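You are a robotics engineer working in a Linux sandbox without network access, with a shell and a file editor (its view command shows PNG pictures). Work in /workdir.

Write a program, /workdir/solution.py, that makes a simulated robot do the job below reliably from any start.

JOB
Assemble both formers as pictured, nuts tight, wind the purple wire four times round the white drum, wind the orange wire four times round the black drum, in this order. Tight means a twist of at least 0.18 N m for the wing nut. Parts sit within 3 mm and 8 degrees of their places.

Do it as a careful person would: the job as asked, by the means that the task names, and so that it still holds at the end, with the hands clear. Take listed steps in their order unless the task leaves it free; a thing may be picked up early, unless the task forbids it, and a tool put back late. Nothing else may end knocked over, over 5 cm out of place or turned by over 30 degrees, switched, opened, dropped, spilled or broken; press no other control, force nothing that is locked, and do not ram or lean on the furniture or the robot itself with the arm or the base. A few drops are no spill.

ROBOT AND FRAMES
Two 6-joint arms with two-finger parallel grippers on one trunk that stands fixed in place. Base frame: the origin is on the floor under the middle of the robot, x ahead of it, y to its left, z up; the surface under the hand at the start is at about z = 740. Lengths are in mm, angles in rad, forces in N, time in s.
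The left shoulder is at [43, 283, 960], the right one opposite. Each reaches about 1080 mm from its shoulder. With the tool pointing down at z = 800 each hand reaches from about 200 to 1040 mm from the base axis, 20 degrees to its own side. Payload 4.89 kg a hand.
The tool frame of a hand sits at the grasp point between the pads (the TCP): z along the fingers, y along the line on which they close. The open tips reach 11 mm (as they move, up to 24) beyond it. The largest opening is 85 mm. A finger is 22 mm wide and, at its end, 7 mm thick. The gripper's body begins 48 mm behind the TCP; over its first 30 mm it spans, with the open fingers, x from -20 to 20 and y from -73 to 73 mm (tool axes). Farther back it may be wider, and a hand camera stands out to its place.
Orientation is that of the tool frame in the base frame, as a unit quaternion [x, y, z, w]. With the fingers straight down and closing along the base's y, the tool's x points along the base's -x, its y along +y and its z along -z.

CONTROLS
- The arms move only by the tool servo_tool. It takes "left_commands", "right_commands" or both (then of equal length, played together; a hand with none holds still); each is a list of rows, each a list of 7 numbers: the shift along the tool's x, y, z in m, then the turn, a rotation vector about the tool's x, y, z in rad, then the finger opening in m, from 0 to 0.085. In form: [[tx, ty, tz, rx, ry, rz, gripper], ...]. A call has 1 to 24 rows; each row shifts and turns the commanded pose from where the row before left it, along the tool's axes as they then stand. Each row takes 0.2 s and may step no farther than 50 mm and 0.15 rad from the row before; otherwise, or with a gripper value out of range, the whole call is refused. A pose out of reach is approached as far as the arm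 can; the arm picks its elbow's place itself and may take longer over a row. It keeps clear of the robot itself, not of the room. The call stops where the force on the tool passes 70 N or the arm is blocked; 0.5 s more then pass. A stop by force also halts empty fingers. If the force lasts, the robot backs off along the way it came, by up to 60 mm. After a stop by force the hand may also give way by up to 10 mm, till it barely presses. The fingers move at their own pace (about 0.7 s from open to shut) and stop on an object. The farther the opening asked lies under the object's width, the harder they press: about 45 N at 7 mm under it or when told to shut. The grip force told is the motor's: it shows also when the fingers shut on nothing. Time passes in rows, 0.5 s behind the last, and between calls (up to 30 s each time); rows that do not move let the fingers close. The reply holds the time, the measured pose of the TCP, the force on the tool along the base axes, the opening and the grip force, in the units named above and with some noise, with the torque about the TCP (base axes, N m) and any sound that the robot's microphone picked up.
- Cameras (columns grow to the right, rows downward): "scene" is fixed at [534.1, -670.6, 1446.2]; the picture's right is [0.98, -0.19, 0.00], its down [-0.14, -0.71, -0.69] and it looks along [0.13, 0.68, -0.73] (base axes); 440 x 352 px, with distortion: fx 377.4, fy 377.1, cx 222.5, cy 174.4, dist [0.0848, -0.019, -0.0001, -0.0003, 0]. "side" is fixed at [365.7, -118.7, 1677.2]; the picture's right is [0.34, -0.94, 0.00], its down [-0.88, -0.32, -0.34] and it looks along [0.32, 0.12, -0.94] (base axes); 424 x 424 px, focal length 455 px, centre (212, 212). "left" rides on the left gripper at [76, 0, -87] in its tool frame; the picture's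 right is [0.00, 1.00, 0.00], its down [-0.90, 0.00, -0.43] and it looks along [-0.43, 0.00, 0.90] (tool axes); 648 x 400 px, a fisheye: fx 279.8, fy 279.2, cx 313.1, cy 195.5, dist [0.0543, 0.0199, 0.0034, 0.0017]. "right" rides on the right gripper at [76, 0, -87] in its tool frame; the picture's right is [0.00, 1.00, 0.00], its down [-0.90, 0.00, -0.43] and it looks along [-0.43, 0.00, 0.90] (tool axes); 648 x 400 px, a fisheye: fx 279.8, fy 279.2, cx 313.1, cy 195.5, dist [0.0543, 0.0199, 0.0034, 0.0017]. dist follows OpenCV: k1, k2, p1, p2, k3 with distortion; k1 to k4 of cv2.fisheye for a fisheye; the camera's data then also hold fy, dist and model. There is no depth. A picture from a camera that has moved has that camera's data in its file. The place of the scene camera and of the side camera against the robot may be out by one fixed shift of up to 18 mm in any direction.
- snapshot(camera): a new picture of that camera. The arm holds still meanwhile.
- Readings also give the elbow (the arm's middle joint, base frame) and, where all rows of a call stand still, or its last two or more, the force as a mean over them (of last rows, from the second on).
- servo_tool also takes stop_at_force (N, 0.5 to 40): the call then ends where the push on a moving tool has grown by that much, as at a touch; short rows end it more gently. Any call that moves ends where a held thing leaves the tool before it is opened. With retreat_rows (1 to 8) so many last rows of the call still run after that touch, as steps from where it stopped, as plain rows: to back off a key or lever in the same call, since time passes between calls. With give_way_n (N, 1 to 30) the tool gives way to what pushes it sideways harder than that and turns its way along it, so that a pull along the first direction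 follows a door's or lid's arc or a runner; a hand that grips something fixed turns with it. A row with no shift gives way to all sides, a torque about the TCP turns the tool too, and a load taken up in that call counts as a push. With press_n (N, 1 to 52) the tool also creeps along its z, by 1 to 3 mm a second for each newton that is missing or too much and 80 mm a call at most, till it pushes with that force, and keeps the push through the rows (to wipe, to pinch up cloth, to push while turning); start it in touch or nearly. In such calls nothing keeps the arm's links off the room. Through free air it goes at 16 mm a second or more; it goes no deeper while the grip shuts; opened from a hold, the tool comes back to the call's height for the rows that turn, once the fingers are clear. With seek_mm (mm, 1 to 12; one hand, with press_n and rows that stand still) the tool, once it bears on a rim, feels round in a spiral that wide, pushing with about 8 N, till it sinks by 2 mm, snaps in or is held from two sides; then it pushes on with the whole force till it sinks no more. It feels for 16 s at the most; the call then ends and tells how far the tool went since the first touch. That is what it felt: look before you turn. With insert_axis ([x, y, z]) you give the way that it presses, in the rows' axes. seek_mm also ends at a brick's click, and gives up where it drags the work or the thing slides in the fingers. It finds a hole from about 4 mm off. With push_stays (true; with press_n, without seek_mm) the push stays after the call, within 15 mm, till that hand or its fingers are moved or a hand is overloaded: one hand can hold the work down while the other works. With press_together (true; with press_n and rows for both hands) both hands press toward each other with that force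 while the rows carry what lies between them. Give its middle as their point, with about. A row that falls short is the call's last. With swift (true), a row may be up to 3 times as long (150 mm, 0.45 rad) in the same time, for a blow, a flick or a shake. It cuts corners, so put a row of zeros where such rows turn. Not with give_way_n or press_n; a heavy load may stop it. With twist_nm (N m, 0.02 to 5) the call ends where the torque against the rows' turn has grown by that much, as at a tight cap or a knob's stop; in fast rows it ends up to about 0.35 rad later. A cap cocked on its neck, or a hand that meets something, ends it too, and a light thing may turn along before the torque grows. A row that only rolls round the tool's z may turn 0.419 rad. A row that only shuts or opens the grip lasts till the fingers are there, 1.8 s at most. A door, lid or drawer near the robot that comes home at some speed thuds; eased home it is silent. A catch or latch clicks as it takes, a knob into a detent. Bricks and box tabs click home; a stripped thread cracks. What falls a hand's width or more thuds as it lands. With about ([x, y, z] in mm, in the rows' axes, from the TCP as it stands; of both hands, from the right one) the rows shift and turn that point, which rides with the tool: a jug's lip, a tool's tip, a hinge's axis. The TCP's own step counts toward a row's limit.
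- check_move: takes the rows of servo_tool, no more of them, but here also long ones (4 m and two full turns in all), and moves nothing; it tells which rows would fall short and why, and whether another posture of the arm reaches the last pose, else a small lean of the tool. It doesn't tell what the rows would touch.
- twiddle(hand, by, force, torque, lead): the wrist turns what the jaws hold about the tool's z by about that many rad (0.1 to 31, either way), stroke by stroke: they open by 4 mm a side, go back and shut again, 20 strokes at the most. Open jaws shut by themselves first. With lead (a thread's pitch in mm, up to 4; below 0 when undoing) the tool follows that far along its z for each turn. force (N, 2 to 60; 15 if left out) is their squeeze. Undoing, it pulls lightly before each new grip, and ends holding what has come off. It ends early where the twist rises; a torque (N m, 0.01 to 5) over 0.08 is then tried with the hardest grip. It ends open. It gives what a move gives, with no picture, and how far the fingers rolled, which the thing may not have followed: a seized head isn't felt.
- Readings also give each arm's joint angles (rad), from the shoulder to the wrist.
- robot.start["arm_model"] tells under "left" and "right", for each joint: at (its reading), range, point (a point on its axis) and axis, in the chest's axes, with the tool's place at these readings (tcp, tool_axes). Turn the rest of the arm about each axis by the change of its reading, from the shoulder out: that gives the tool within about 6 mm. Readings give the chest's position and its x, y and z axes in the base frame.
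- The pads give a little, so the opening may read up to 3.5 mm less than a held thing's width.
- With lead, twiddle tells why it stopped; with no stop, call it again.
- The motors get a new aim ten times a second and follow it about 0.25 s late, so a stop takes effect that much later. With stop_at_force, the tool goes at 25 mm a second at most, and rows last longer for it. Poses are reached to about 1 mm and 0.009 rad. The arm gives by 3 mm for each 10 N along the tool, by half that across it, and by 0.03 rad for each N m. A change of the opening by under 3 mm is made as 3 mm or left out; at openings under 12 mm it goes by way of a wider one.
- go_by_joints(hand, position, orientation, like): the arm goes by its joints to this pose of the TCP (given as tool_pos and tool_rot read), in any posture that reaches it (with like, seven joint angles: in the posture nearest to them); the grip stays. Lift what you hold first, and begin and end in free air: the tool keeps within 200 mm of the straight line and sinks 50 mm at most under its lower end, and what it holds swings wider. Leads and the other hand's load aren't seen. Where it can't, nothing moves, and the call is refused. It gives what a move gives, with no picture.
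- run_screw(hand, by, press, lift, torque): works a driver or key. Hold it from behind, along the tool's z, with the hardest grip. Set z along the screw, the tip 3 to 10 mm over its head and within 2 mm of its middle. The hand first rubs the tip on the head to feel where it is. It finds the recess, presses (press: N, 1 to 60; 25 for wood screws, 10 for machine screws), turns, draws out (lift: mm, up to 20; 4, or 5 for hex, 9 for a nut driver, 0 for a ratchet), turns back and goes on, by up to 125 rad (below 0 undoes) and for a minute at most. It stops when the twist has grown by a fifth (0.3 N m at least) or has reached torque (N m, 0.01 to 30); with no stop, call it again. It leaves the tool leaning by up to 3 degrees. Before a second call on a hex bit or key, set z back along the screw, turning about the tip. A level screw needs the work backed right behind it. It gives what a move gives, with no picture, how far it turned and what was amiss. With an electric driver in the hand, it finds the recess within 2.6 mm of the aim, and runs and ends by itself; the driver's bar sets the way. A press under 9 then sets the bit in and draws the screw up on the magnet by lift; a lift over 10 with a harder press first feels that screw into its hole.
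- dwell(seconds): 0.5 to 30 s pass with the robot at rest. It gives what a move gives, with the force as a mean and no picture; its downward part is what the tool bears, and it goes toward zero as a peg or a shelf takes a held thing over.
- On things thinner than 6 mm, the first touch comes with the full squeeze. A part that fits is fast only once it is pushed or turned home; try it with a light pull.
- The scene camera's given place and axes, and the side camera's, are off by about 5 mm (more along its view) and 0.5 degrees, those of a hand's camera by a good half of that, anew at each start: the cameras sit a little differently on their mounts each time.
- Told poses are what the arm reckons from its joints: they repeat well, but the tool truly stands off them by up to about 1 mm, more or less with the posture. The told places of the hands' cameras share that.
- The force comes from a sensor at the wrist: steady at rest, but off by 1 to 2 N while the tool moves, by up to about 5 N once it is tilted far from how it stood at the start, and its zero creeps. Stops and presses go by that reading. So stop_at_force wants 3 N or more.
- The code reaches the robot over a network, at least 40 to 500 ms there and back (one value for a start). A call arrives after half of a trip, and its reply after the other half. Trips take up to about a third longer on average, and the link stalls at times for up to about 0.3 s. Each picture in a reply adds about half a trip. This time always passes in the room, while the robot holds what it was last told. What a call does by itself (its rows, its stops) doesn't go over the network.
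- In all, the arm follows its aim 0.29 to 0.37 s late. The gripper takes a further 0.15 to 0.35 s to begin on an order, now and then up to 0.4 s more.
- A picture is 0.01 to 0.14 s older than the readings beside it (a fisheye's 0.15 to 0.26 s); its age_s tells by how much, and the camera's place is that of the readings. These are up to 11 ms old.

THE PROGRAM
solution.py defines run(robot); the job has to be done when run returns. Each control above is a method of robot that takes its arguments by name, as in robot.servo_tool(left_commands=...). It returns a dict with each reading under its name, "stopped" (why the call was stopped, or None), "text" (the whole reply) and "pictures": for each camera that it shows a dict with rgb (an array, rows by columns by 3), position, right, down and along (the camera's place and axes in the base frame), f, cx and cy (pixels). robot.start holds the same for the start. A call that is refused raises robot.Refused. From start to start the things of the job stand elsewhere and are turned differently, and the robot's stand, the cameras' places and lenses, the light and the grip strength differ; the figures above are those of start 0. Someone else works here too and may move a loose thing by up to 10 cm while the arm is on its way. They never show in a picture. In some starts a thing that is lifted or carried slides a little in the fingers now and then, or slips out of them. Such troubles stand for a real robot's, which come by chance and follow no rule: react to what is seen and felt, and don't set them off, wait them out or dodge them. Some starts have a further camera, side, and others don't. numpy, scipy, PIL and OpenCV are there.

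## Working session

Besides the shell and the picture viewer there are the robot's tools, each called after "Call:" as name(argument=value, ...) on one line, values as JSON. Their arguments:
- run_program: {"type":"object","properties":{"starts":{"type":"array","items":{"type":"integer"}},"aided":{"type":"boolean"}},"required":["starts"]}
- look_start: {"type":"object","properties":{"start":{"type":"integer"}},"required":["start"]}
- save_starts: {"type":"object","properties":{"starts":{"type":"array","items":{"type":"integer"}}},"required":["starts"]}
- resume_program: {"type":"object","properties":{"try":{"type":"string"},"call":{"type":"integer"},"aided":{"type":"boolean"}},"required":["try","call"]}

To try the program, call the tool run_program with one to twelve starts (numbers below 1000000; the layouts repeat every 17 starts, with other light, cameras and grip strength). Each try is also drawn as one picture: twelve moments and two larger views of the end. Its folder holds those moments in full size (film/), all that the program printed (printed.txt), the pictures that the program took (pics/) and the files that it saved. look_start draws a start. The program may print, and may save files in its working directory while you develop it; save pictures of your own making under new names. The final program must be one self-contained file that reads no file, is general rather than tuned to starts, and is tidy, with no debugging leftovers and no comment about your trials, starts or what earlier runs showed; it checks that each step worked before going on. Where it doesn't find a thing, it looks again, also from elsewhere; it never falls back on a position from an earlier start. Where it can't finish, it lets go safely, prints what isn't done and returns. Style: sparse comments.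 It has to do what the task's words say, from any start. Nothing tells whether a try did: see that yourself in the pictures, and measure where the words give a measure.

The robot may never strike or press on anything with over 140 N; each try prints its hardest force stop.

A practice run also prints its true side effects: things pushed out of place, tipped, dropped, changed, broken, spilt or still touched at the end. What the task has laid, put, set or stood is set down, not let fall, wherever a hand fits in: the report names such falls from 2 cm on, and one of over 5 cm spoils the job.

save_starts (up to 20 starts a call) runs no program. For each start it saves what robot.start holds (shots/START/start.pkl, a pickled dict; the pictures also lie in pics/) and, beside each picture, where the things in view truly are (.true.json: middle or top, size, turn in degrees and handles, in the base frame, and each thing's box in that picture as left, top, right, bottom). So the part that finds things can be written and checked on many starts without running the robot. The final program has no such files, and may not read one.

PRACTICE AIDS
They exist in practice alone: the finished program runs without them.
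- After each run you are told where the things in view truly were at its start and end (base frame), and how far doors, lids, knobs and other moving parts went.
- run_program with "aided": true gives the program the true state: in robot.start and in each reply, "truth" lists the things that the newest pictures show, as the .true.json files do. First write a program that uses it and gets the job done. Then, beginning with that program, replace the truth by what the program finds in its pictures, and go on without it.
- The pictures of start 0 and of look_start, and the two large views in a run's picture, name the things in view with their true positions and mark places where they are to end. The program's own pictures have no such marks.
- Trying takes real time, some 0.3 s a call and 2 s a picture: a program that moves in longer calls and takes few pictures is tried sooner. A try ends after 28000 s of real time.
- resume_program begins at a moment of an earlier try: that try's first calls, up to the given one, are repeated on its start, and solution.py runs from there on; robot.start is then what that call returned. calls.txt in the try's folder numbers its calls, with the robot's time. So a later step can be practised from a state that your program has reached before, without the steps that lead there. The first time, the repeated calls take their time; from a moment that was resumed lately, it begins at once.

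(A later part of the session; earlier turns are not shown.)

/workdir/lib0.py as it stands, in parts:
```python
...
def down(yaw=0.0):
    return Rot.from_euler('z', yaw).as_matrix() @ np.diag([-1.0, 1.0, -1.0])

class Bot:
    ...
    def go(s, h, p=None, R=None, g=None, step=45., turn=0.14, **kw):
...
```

View /workdir/v/a.png

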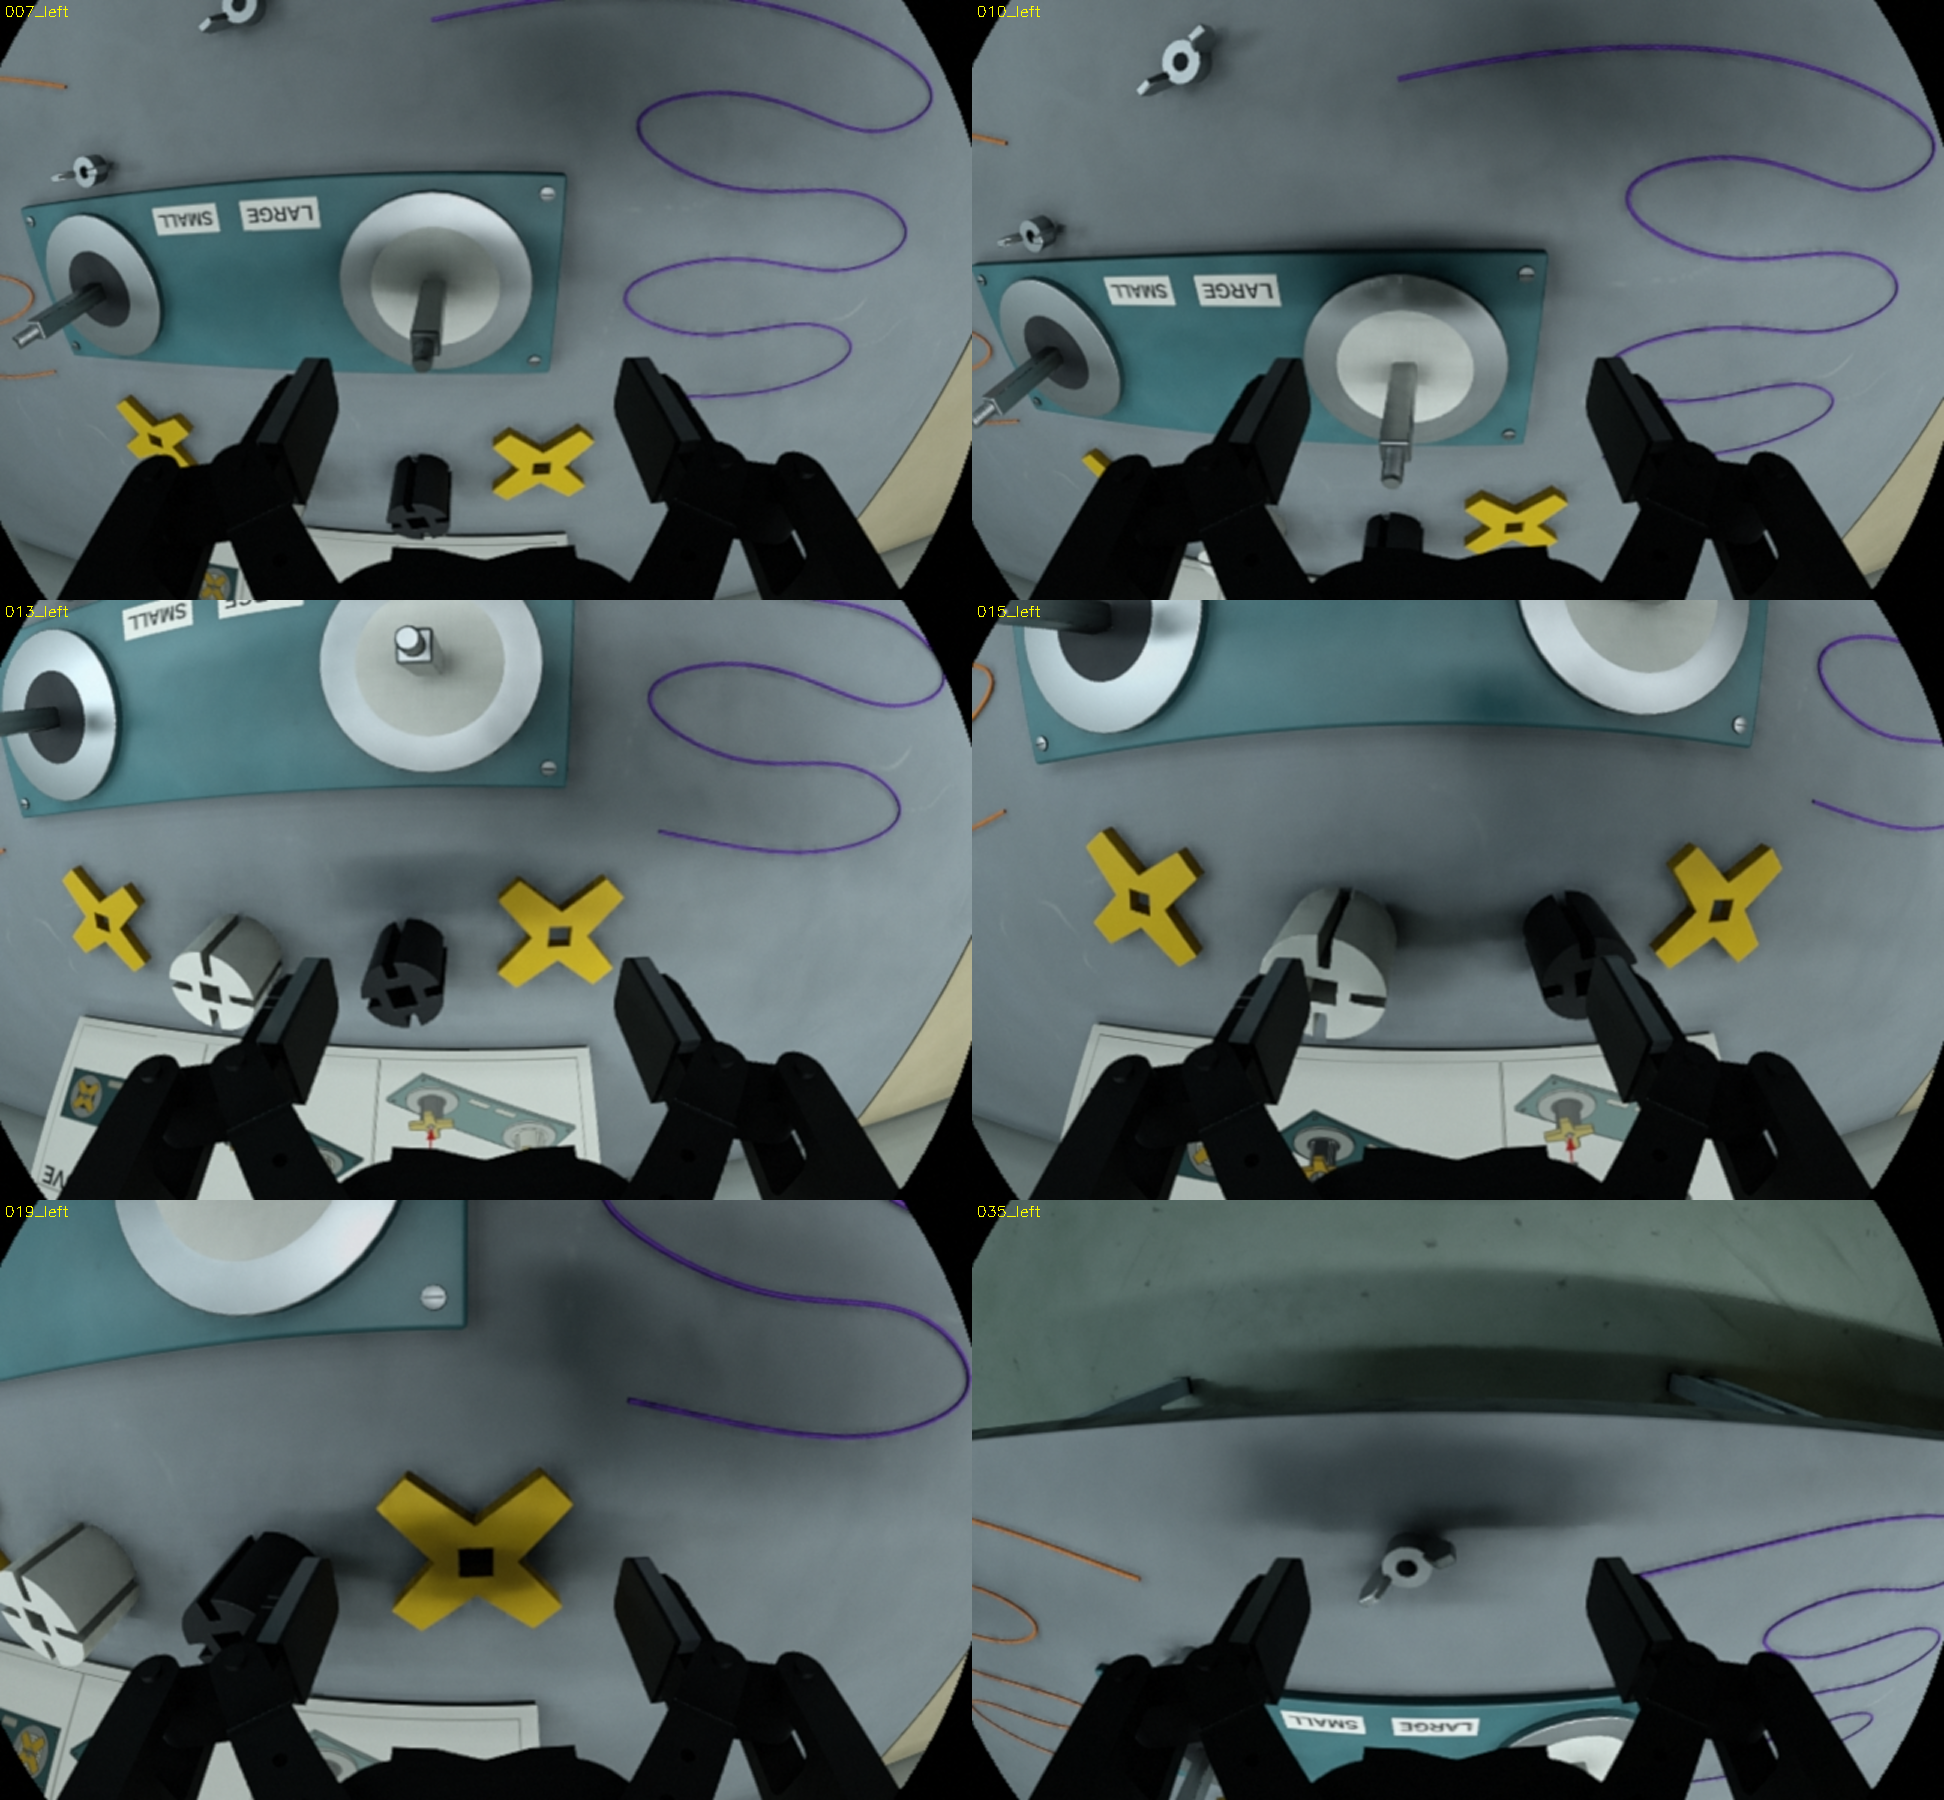

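View /workdir/v/b.png

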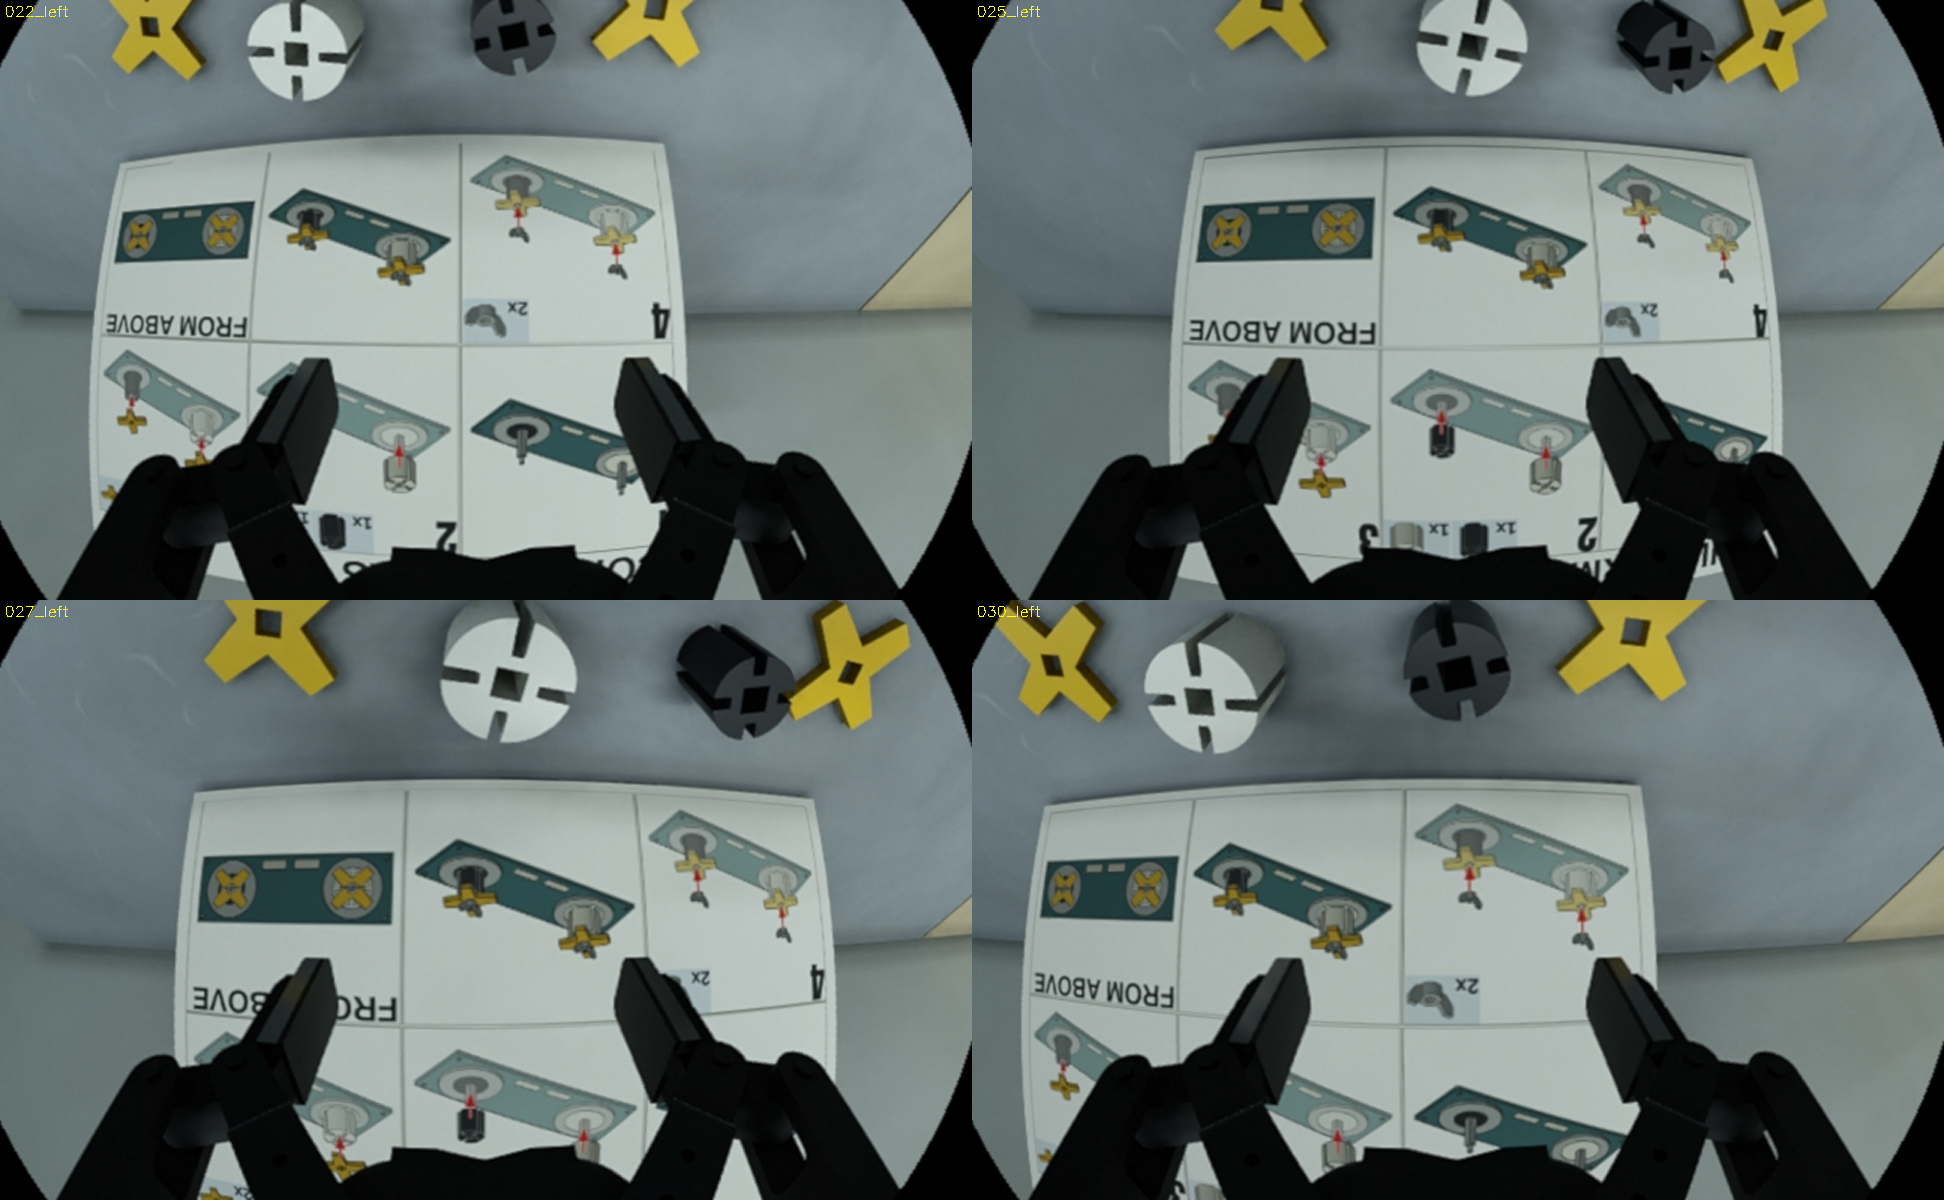

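View /workdir/v/c.png

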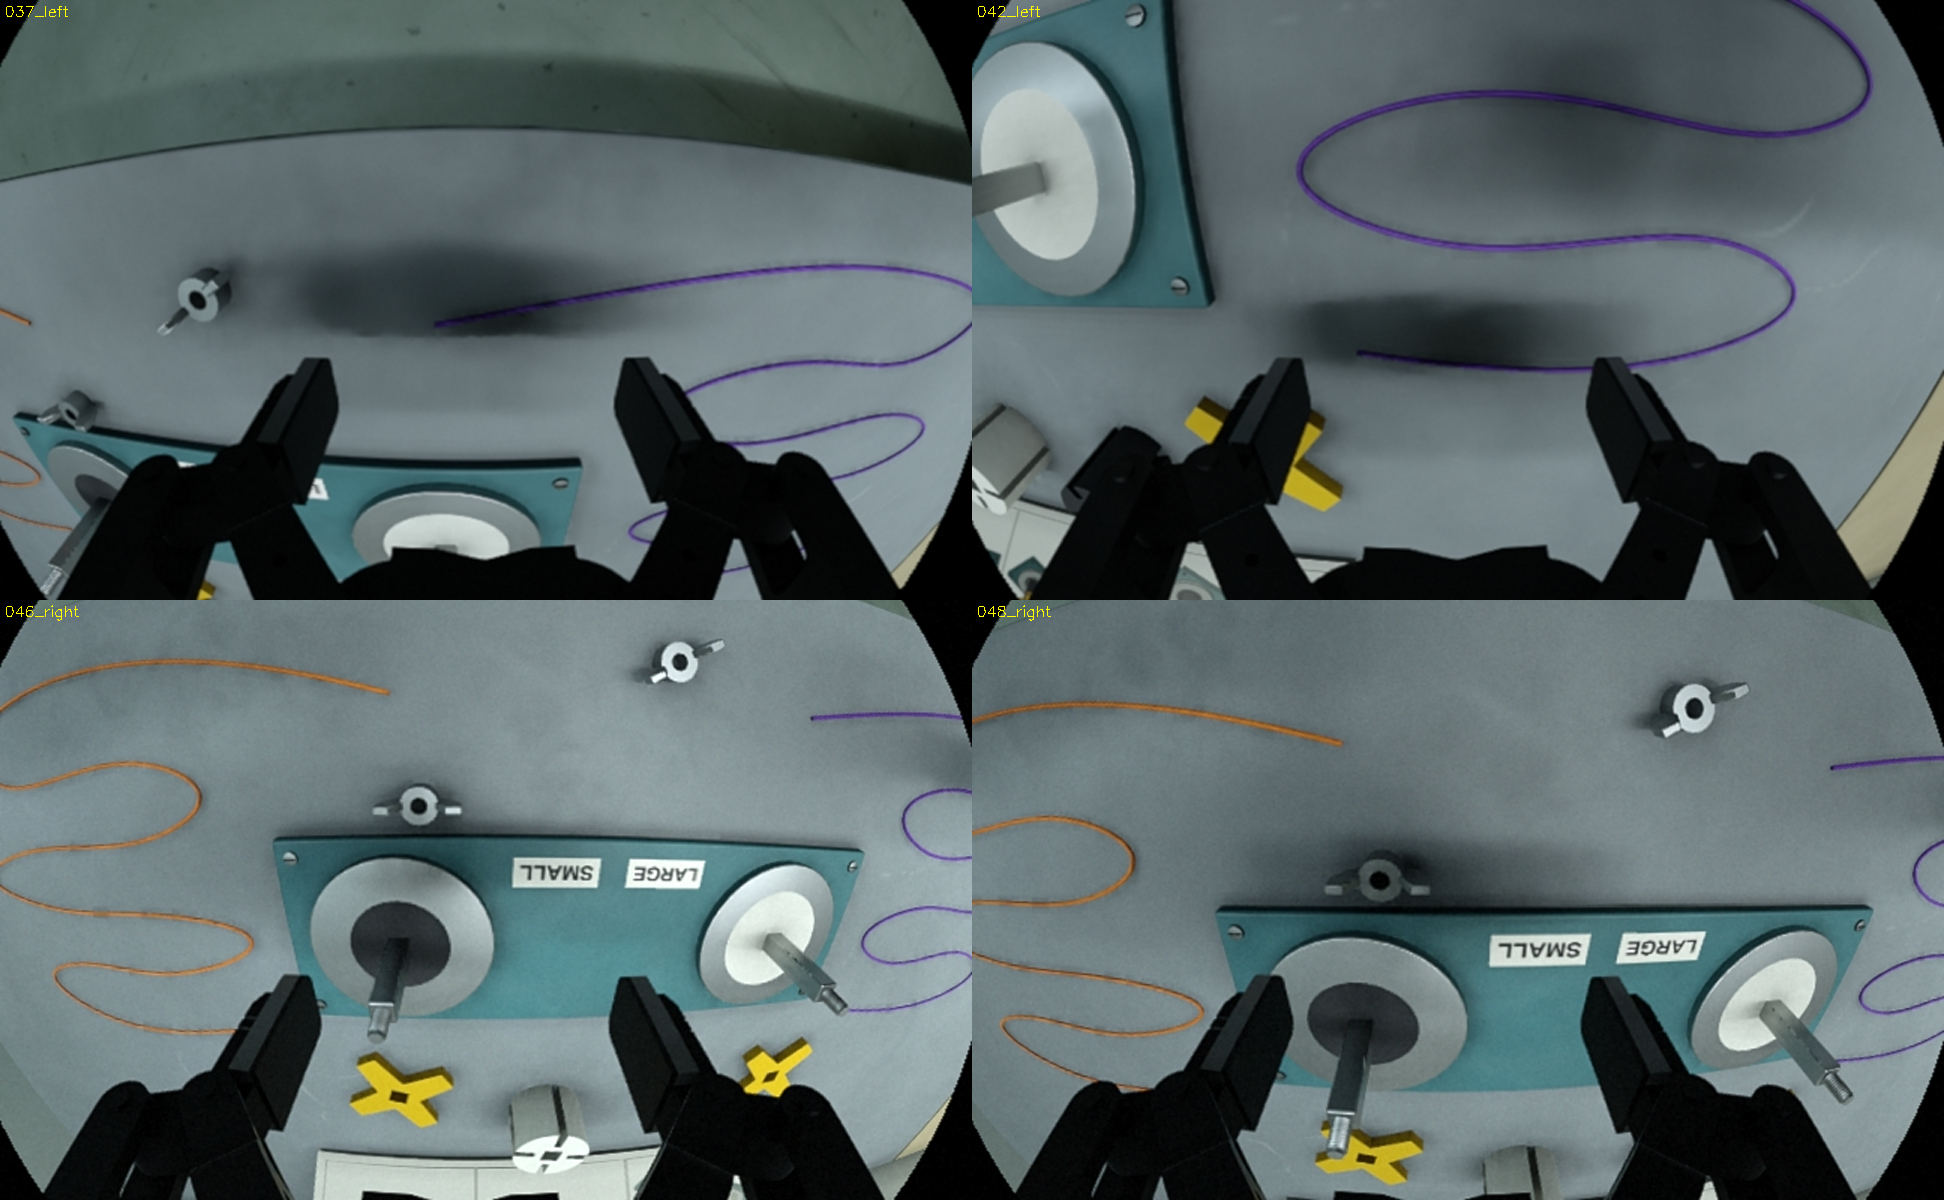

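View /workdir/runs/003_start0/film.png

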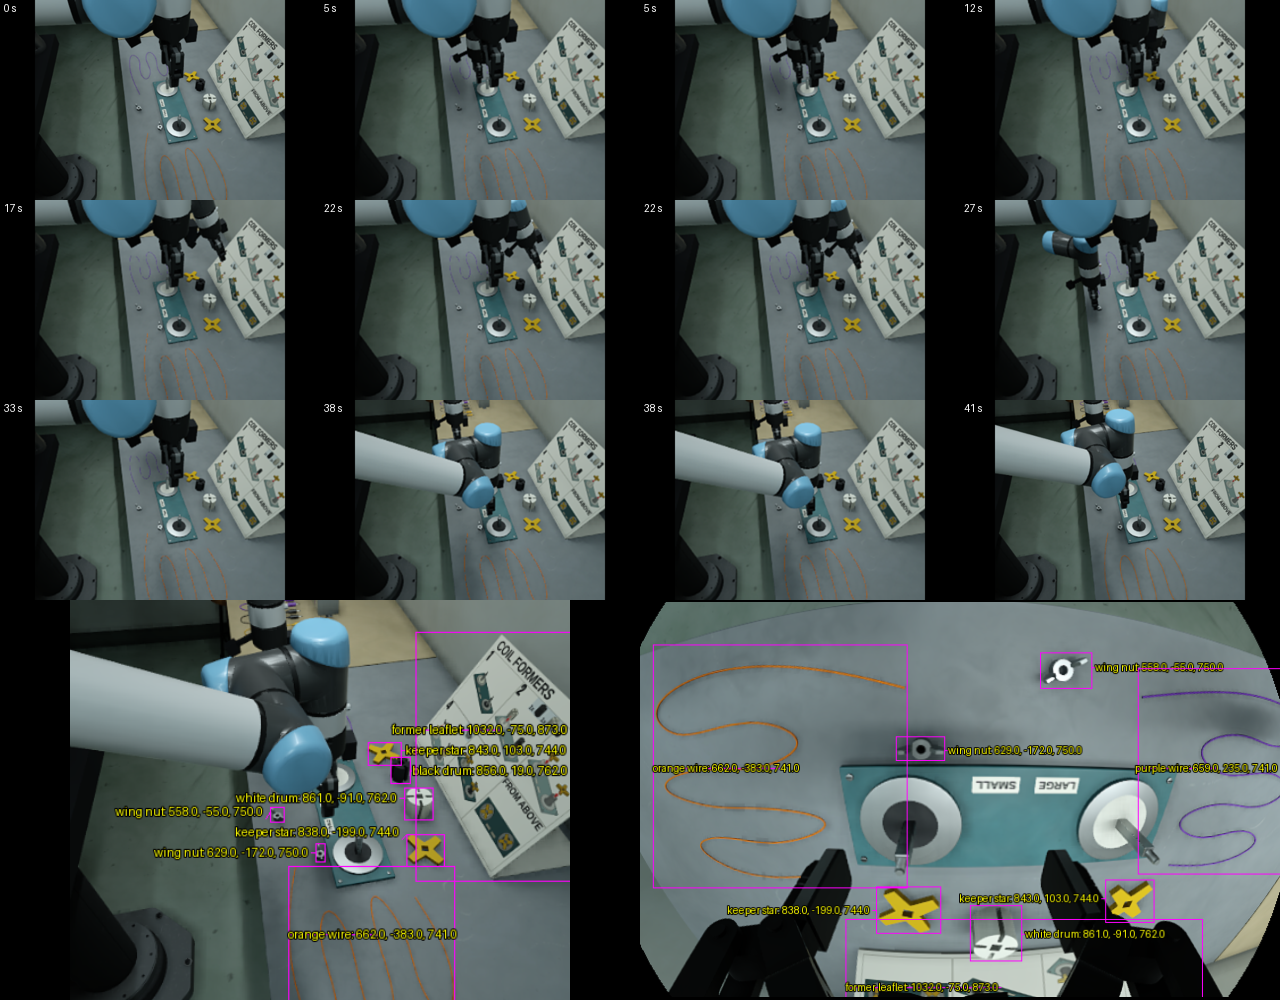

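```bash
cd /workdir; cat runs/003_start0/calls.txt | head -60; cat runs/003_start0/pics/007_left.json; ls runs/003_start0/film; python3 -c "
import cv2
print(cv2.imread('runs/003_start0/film/11_41s.png').shape)"
```

```text
1 0.1 s check_move
2 0.3 s check_move
3 0.5 s check_move
4 0.7 s check_move
5 2.9 s servo_tool
6 4.0 s servo_tool
7 4.2 s snapshot
8 5.4 s servo_tool
9 5.5 s snapshot
10 6.7 s servo_tool
11 8.4 s servo_tool
12 8.5 s snapshot
13 10.1 s servo_tool
14 10.2 s snapshot
15 12.1 s servo_tool
16 13.1 s servo_tool
17 13.3 s snapshot
18 14.9 s servo_tool
19 17.0 s servo_tool
20 17.2 s snapshot
21 18.8 s servo_tool
22 18.9 s snapshot
23 20.3 s servo_tool
24 20.5 s snapshot
25 22.2 s servo_tool
26 22.4 s snapshot
27 24.3 s servo_tool
28 26.0 s servo_tool
29 27.3 s servo_tool
30 27.4 s snapshot
31 29.0 s servo_tool
32 29.2 s snapshot
33 30.9 s servo_tool
34 32.8 s servo_tool
35 34.0 s servo_tool
36 34.2 s snapshot
37 36.2 s servo_tool
38 38.5 s servo_tool
39 38.7 s snapshot
40 39.9 s servo_tool
41 40.0 s snapshot
42 41.4 s servo_tool
{"position": [613.3, 55.3, 946.7], "right": [-0.0007, 1.0, -0.0015], "down": [0.9024, 0.0012, 0.4309], "along": [0.4309, -0.0011, -0.9024], "f": 279.8, "cx": 313.1, "cy": 195.5, "fy": 279.2, "dist": [0.0543, 0.0199, 0.0034, 0.0017], "model": "fisheye", "age_s": 0.224}00_0s.png
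01_5s.png
02_5s.png
03_12s.png
04_17s.png
05_22s.png
06_22s.png
07_27s.png
08_33s.png
09_38s.png
10_38s.png
11_41s.png
(400, 640, 3)
```

```bash
cd /workdir; cat > geo.py <<'EOF'
import numpy as np, cv2, json, pickle, glob
def load(f):
    f=f[:-4] if f.endswith('.png') else f
    c=json.load(open(f+'.json'))
    for k in ('position','right','down','along'): c[k]=np.array(c[k],float)
    c['rgb']=cv2.imread(f+'.png')[:,:,::-1].copy(); return c
def project(c,P):
    P=np.asarray(P,float); d=P-c['position']
    x,y,z=d@c['right'],d@c['down'],d@c['along']
    k=c.get('dist'); fy=c.get('fy',c['f'])
    if c.get('model')=='fisheye':
        r=np.hypot(x,y)+1e-9; t=np.arctan2(r,z); t2=t*t
        s=t*(1+t2*(k[0]+t2*(k[1]+t2*(k[2]+t2*k[3]))))/r
        u,v=x*s,y*s
    else:
        u,v=x/z,y/z
        if k is not None:
            r2=u*u+v*v; s=1+r2*(k[0]+r2*(k[1]+r2*k[4]))
            u,v=u*s+2*k[2]*u*v+k[3]*(r2+2*u*u),v*s+k[2]*(r2+2*v*v)+2*k[3]*u*v
    return np.stack([c['cx']+c['f']*u,c['cy']+fy*v],-1)
def ray(c,uv):
    uv=np.asarray(uv,float); u=(uv[...,0]-c['cx'])/c['f']; v=(uv[...,1]-c['cy'])/c.get('fy',c['f']); k=c.get('dist')
    if c.get('model')=='fisheye':
        rd=np.hypot(u,v)+1e-9; t=rd.copy()
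        for _ in range(12):
            t2=t*t; t=t-(t*(1+t2*(k[0]+t2*(k[1]+t2*(k[2]+t2*k[3]))))-rd)/(1+t2*(3*k[0]+t2*(5*k[1]+t2*(7*k[2]+t2*9*k[3]))))
        x,y,z=np.sin(t)*u/rd,np.sin(t)*v/rd,np.cos(t)
    else:
        x,y=u,v
        if k is not None:
            for _ in range(12):
                r2=x*x+y*y; s=1+r2*(k[0]+r2*(k[1]+r2*k[4])); x,y=u/s,v/s
        z=np.ones_like(x)
    d=x[...,None]*c['right']+y[...,None]*c['down']+z[...,None]*c['along']
    return d/np.linalg.norm(d,axis=-1,keepdims=True)
def hit(c,uv,z):
    d=ray(c,uv); return c['position']+d*((z-c['position'][2])/d[...,2])[...,None]
def ortho(c,cx,cy,z,half,res):
    # rows: -x, columns: -y (as seen from above with the robot at the bottom)
    n=int(2*half/res); a=(np.arange(n)-n/2)*res
    X=cx-a[:,None]+0*a[None,:]; Y=cy-a[None,:]+0*a[:,None]
    uv=project(c,np.stack([X,Y,np.full_like(X,z)],-1)).astype(np.float32)
    return cv2.remap(c['rgb'],uv[...,0],uv[...,1],cv2.INTER_CUBIC)
def grid(im,cx,cy,half,res,step=10):
    im=im.copy(); n=im.shape[0]
    for x in np.arange(np.ceil((cx-half)/step)*step,cx+half,step):
        r=int(round((cx-x)/res+n/2)); cv2.line(im,(0,r),(8,r),(255,0,0),1); cv2.putText(im,'%d'%x,(9,r+4),0,0.35,(255,0,0),1)
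        for y in np.arange(np.ceil((cy-half)/step)*step,cy+half,step):
            q=int(round((cy-y)/res+n/2)); cv2.circle(im,(q,r),1,(255,0,0),-1)
    for y in np.arange(np.ceil((cy-half)/step)*step,cy+half,step):
        q=int(round((cy-y)/res+n/2)); cv2.putText(im,'%d'%y,(q-10,12),0,0.35,(255,0,0),1)
    return im
def tri(cs,uvs):
    A=np.zeros((3,3));b=np.zeros(3)
    for c,uv in zip(cs,uvs):
        d=ray(c,np.array(uv,float)); M=np.eye(3)-np.outer(d,d); A+=M; b+=M@c['position']
    return np.linalg.solve(A,b)
def save(f,ims,cols=3):
    ims=list(ims)
    H=max(i.shape[0] for i in ims); W=max(i.shape[1] for i in ims)
    ims=[cv2.copyMakeBorder(i,0,H-i.shape[0],0,W-i.shape[1],0) for i in ims]
    while len(ims)%cols: ims.append(np.zeros_like(ims[0]))
    cv2.imwrite(f,np.vstack([np.hstack(ims[i:i+cols]) for i in range(0,len(ims),cols)])[:,:,::-1])
EOF
python3 -c "
from geo import *
R='runs/003_start0/pics/'
def o(n,cx,cy,z,half=50,res=1/6): return grid(ortho(load(R+n),cx,cy,z,half,res),cx,cy,half,res)
save('v/a.png',[o('027_left',861,-91,785),o('030_left',856,19,785),o('019_left',843,103,749),o('035_left',558,-55,751),o('048_right',629,-172,751),o('013_left',700,35,752,60,.2)])
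save('v/b.png',[o('007_left',700,-40,746,230,.5),o('046_right',700,-80,746,230,.5)],2)
"
```

```text
(no output)
```

View /workdir/v/a.png

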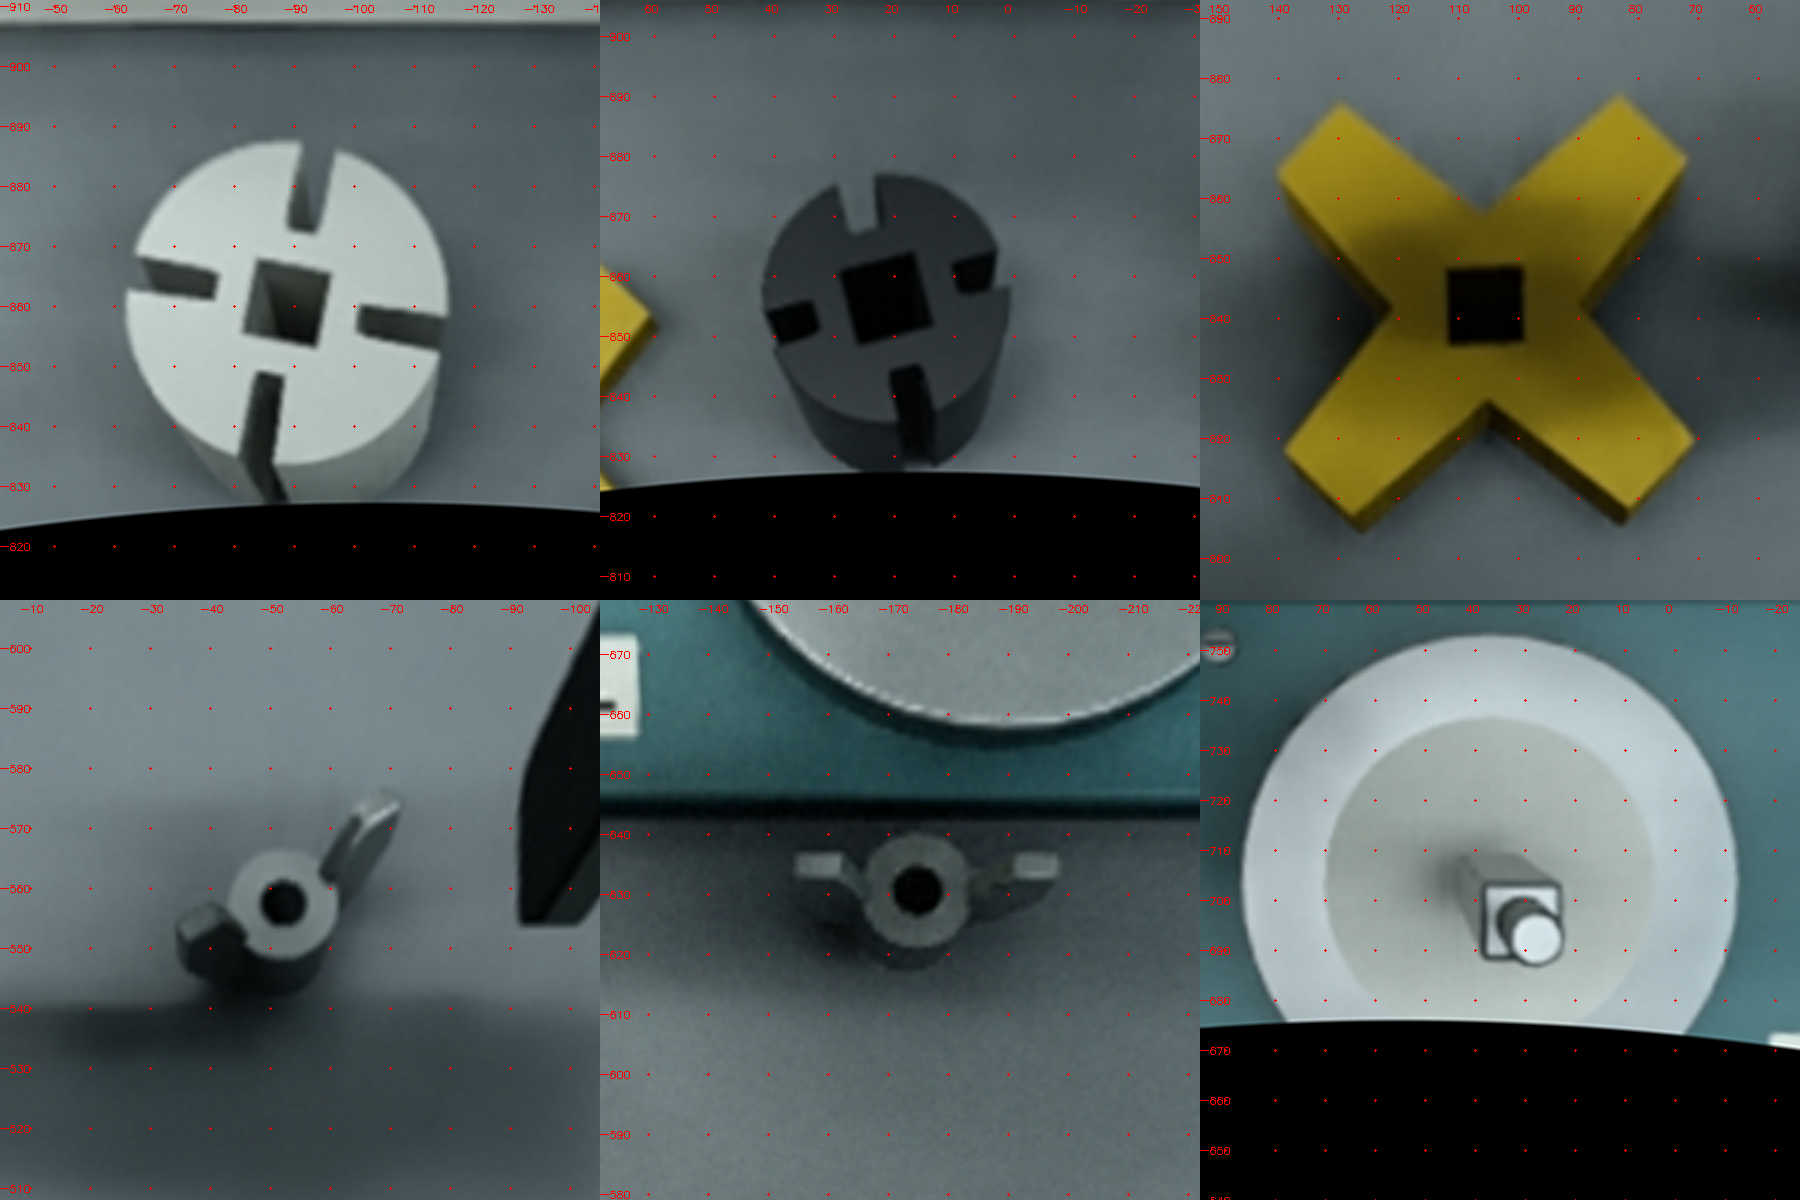

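View /workdir/v/b.png

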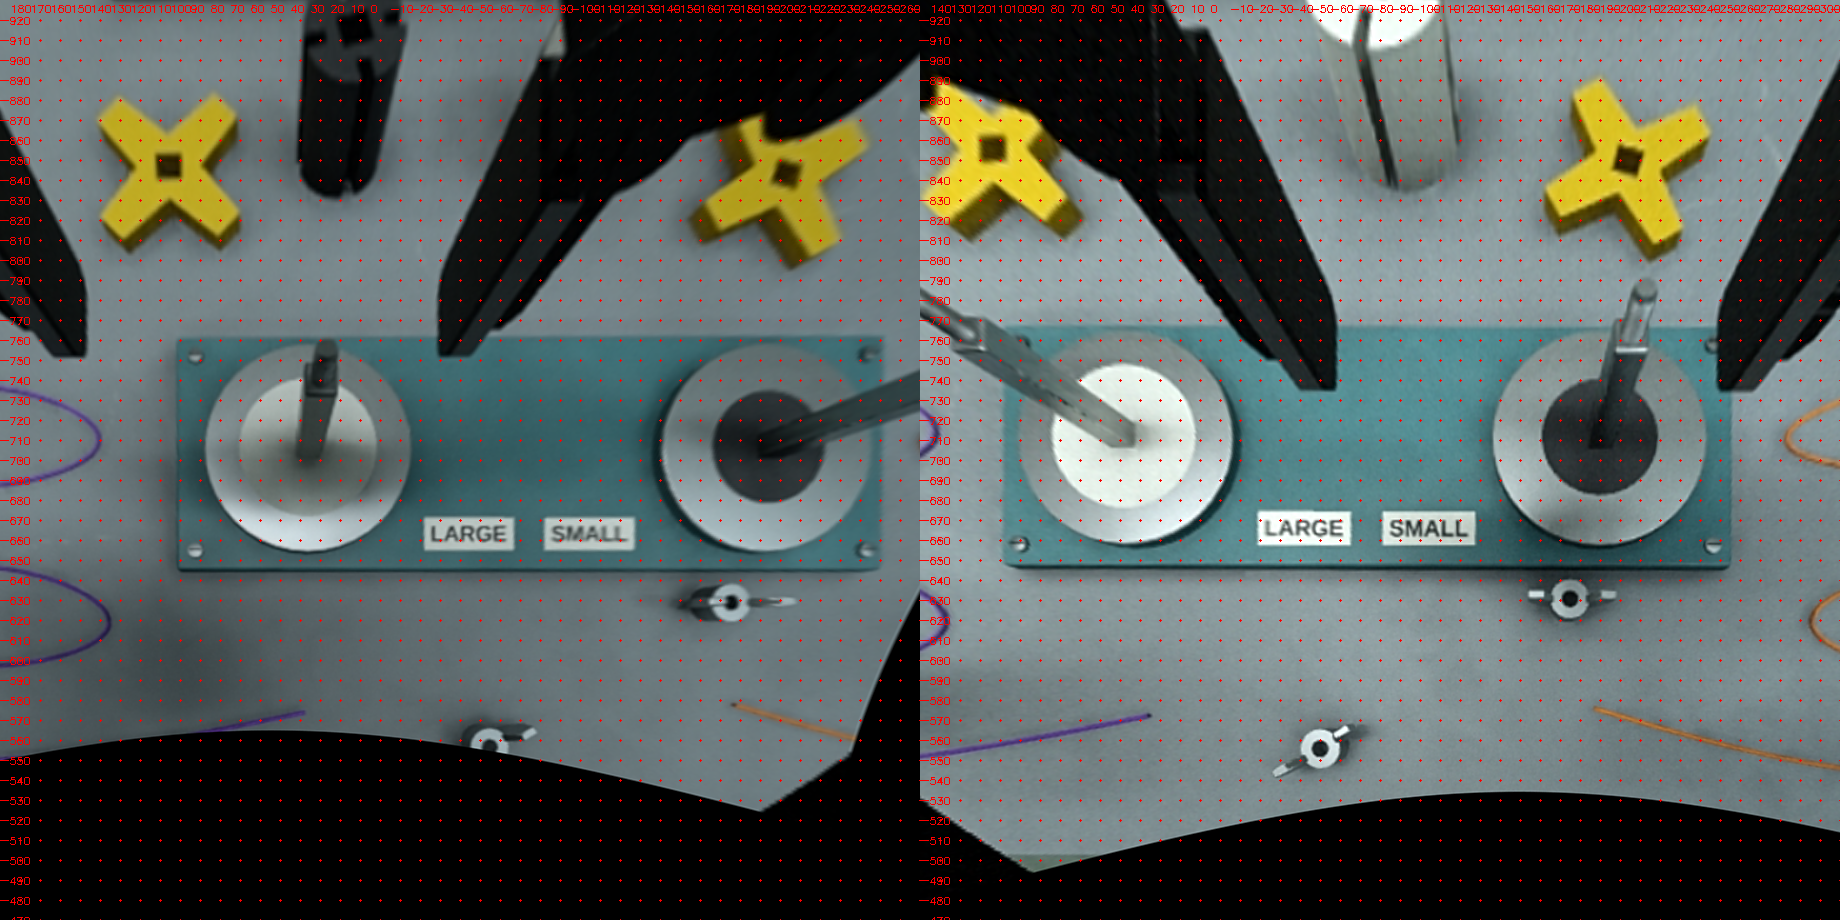

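```bash
cd /workdir; cat lib0.py > solution.py; cat >> solution.py <<'EOF'

def run(robot):
    import time
    b = Bot(robot); t0=time.time()
    def snap(*hs):
        for h in hs: robot.snapshot(camera=h)
    def rep(n, h='left'):
        r=b.last; print(n, 't',r['time_s'], 'wall %.0f'%(time.time()-t0), r[h+'_tool_pos'], r[h+'_force'], r[h+'_finger_gap'], r[h+'_finger_force'], r['stopped'])
    def hold(h,g,n=1):
        b.last=robot.servo_tool(**{h+'_commands':[[0,0,0,0,0,0,g/1000]]*n}); b.g[h]=g
    b.go('right', [650,-60,900], down(0)@Rot.from_euler('x',-0.6).as_matrix())
    b.go('right', [650,-120,900])
    for g in (85,60,40,20,0):
        b.go('left', [610, 20, 800], down(0), g=g); hold('left',g)
        b.go('left', [610, 20, 770]); 
        b.go('left', [610, 20, 745], step=1.5, stop_at_force=4); rep('touch %d'%g)
        b.last=robot.dwell(seconds=0.5); rep('dwell')
        b.go('left', [610, 20, 800])
    zt=764
    b.go('left', [571, 50, 800], down(-np.pi/2+0.15), g=20); snap('left')
    b.go('left', [571, 50, zt+1]); rep('down'); snap('left')
    hold('left',0); rep('closed'); snap('left')
    b.go('left', [571, 50, 830]); rep('lift'); snap('left','right','side')
    b.go('left', [571, 50, 930]); rep('lift'); snap('right','side')
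    b.go('left', [571, -100+100, 800]); rep('lift'); snap('right','side')
    b.go('right', [750,-320,1000], down(0))
    b.go('left', [571, -200, 830]); rep('pull'); snap('left','side')
    b.go('left', [450, -200, 830]); rep('pull'); snap('left','side')
    b.go('left', [600, 100, 770]); rep('pull'); snap('left','side')
    hold('left',30); 
    b.go('left', [650, 250, 1000], down(0), g=85); rep('end'); snap('left','side')
    print(b.last['truth'])
EOF
```

```text
(no output)
```

Call:
run_program(starts=[0], aided=true)

```text
start 0: the program ran to its end; ended at 75 s after 62 calls; force stops 0; side effects: none; picture: runs/004_start0/film.png
truly, at the start (base frame, mm): white drum middle [861.0, -91.0, 762.0], turned 79.0 degrees; keeper star middle [843.0, 103.0, 744.0], turned -88.0 degrees; black drum middle [856.0, 19.0, 762.0], turned -75.0 degrees; keeper star middle [838.0, -199.0, 744.0], turned 164.0 degrees; wing nut middle [629.0, -172.0, 750.0], turned 90.0 degrees; wing nut middle [558.0, -55.0, 750.0], turned 122.0 degrees; purple wire middle [659.0, 235.0, 741.0]; orange wire middle [662.0, -383.0, 741.0]
truly, at the end (base frame, mm): white drum middle [861.0, -91.0, 762.0], turned 79.0 degrees; keeper star middle [843.0, 103.0, 744.0], turned -88.0 degrees; black drum middle [856.0, 19.0, 762.0], turned -75.0 degrees; keeper star middle [838.0, -199.0, 744.0], turned 164.0 degrees; wing nut middle [629.0, -172.0, 750.0], turned 90.0 degrees; wing nut middle [558.0, -55.0, 750.0], turned 122.0 degrees; purple wire middle [643.0, 232.0, 741.0]; orange wire middle [662.0, -383.0, 741.0]; former leaflet middle [1032.0, -75.0, 873.0], turned -90.0 degrees
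0.9, -0.1] 20.4 0.1 None
stopped stopped in row 7 (left hand): the force on the tool changed by as much as was asked; the commanded pose now lies on the row's line, as far along as the tool got
touch 0 t 45.4 wall 58 [609.6, 19.7, 763.9] [0.8, 0.3, 0.5] 0.0 32.9 stopped in row 7 (left hand): the force on the tool changed by as much as was asked; the commanded pose now lies on the row's line, as far along as the tool got
dwell t 46.5 wall 60 [609.6, 19.7, 763.9] [0.7, 0.2, 0.2] 0.0 32.4 None
down t 52.0 wall 69 [570.4, 49.8, 765.5] [0.6, 0.4, 0.5] 19.9 0.1 None
closed t 53.8 wall 77 [570.5, 50.7, 764.7] [0.5, 0.5, 0.6] 0.0 44.8 None
lift t 55.3 wall 85 [570.9, 50.5, 830.0] [0.1, 0.7, -0.7] 0.0 43.6 None
lift t 57.5 wall 98 [570.9, 50.6, 929.9] [0.1, 0.8, 0.0] 0.0 42.1 None
lift t 59.8 wall 108 [570.5, -0.2, 800.0] [0.6, 0.2, 0.2] 0.0 41.6 None
pull t 64.2 wall 126 [570.7, -200.6, 830.4] [-0.2, 0.3, 0.2] 0.0 42.6 None
pull t 66.2 wall 136 [450.2, -200.5, 830.2] [0.4, 1.1, 0.0] 0.0 41.3 None
pull t 69.1 wall 150 [599.6, 100.3, 769.5] [-0.7, 0.5, -0.2] 0.0 40.7 None
end t 74.4 wall 162 [648.6, 249.7, 1000.0] [0.1, 0.3, -0.4] 84.7 0.1 None
[{'name': 'white drum', 'centre': [861.0, -91.0, 762.0], 'size': [54.0, 54.0, 45.0], 'yaw': 79.0, 'tilt': 0, 'foot_top_z': [740.0, 785.0]}, {'name': 'keeper star', 'centre': [843.0, 103.0, 744.0], 'size': [69.0, 69.0, 9.0], 'yaw': -88.0, 'tilt': 0, 'foot_top_z': [740.0, 749.0]}, {'name': 'black drum', 'centre': [856.0, 19.0, 762.0], 'size': [42.0, 42.0, 45.0], 'yaw': -75.0, 'tilt': 0, 'foot_top_z': [740.0, 785.0]}, {'name': 'keeper star', 'centre': [838.0, -199.0, 744.0], 'size': [69.0, 69.0, 9.0], 'yaw': 164.0, 'tilt': 0, 'foot_top_z': [740.0, 749.0]}, {'name': 'wing nut', 'centre': [629.0, -172.0, 750.0], 'size': [40.0, 18.0, 20.0], 'yaw':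 90.0, 'tilt': 0, 'foot_top_z': [740.0, 760.0]}, {'name': 'wing nut', 'centre': [558.0, -55.0, 750.0], 'size': [40.0, 18.0, 20.0], 'yaw': 122.0, 'tilt': 0, 'foot_top_z': [740.0, 760.0]}, {'name': 'purple wire', 'centre': [643.0, 232.0, 741.0], 'corners': [[783.0, 155.0, 741.0], [764.0, 344.0, 741.0], [504.0, 333.0, 741.0], [582.0, 45.0, 741.0]], 'top_z': 743.0}, {'name': 'orange wire', 'centre': [662.0, -383.0, 741.0], 'corners': [[784.0, -295.0, 741.0], [577.0, -185.0, 741.0], [564.0, -479.0, 741.0], [761.0, -493.0, 741.0]], 'top_z': 741.0}, {'name': 'former leaflet', 'centre': [1032.0, -75.0, 873.0], 'size': [420.0, 193.0, 265.0], 'yaw': -90.0, 'tilt': 0, 'foot_top_z': [740.0, 1005.0]}]
```

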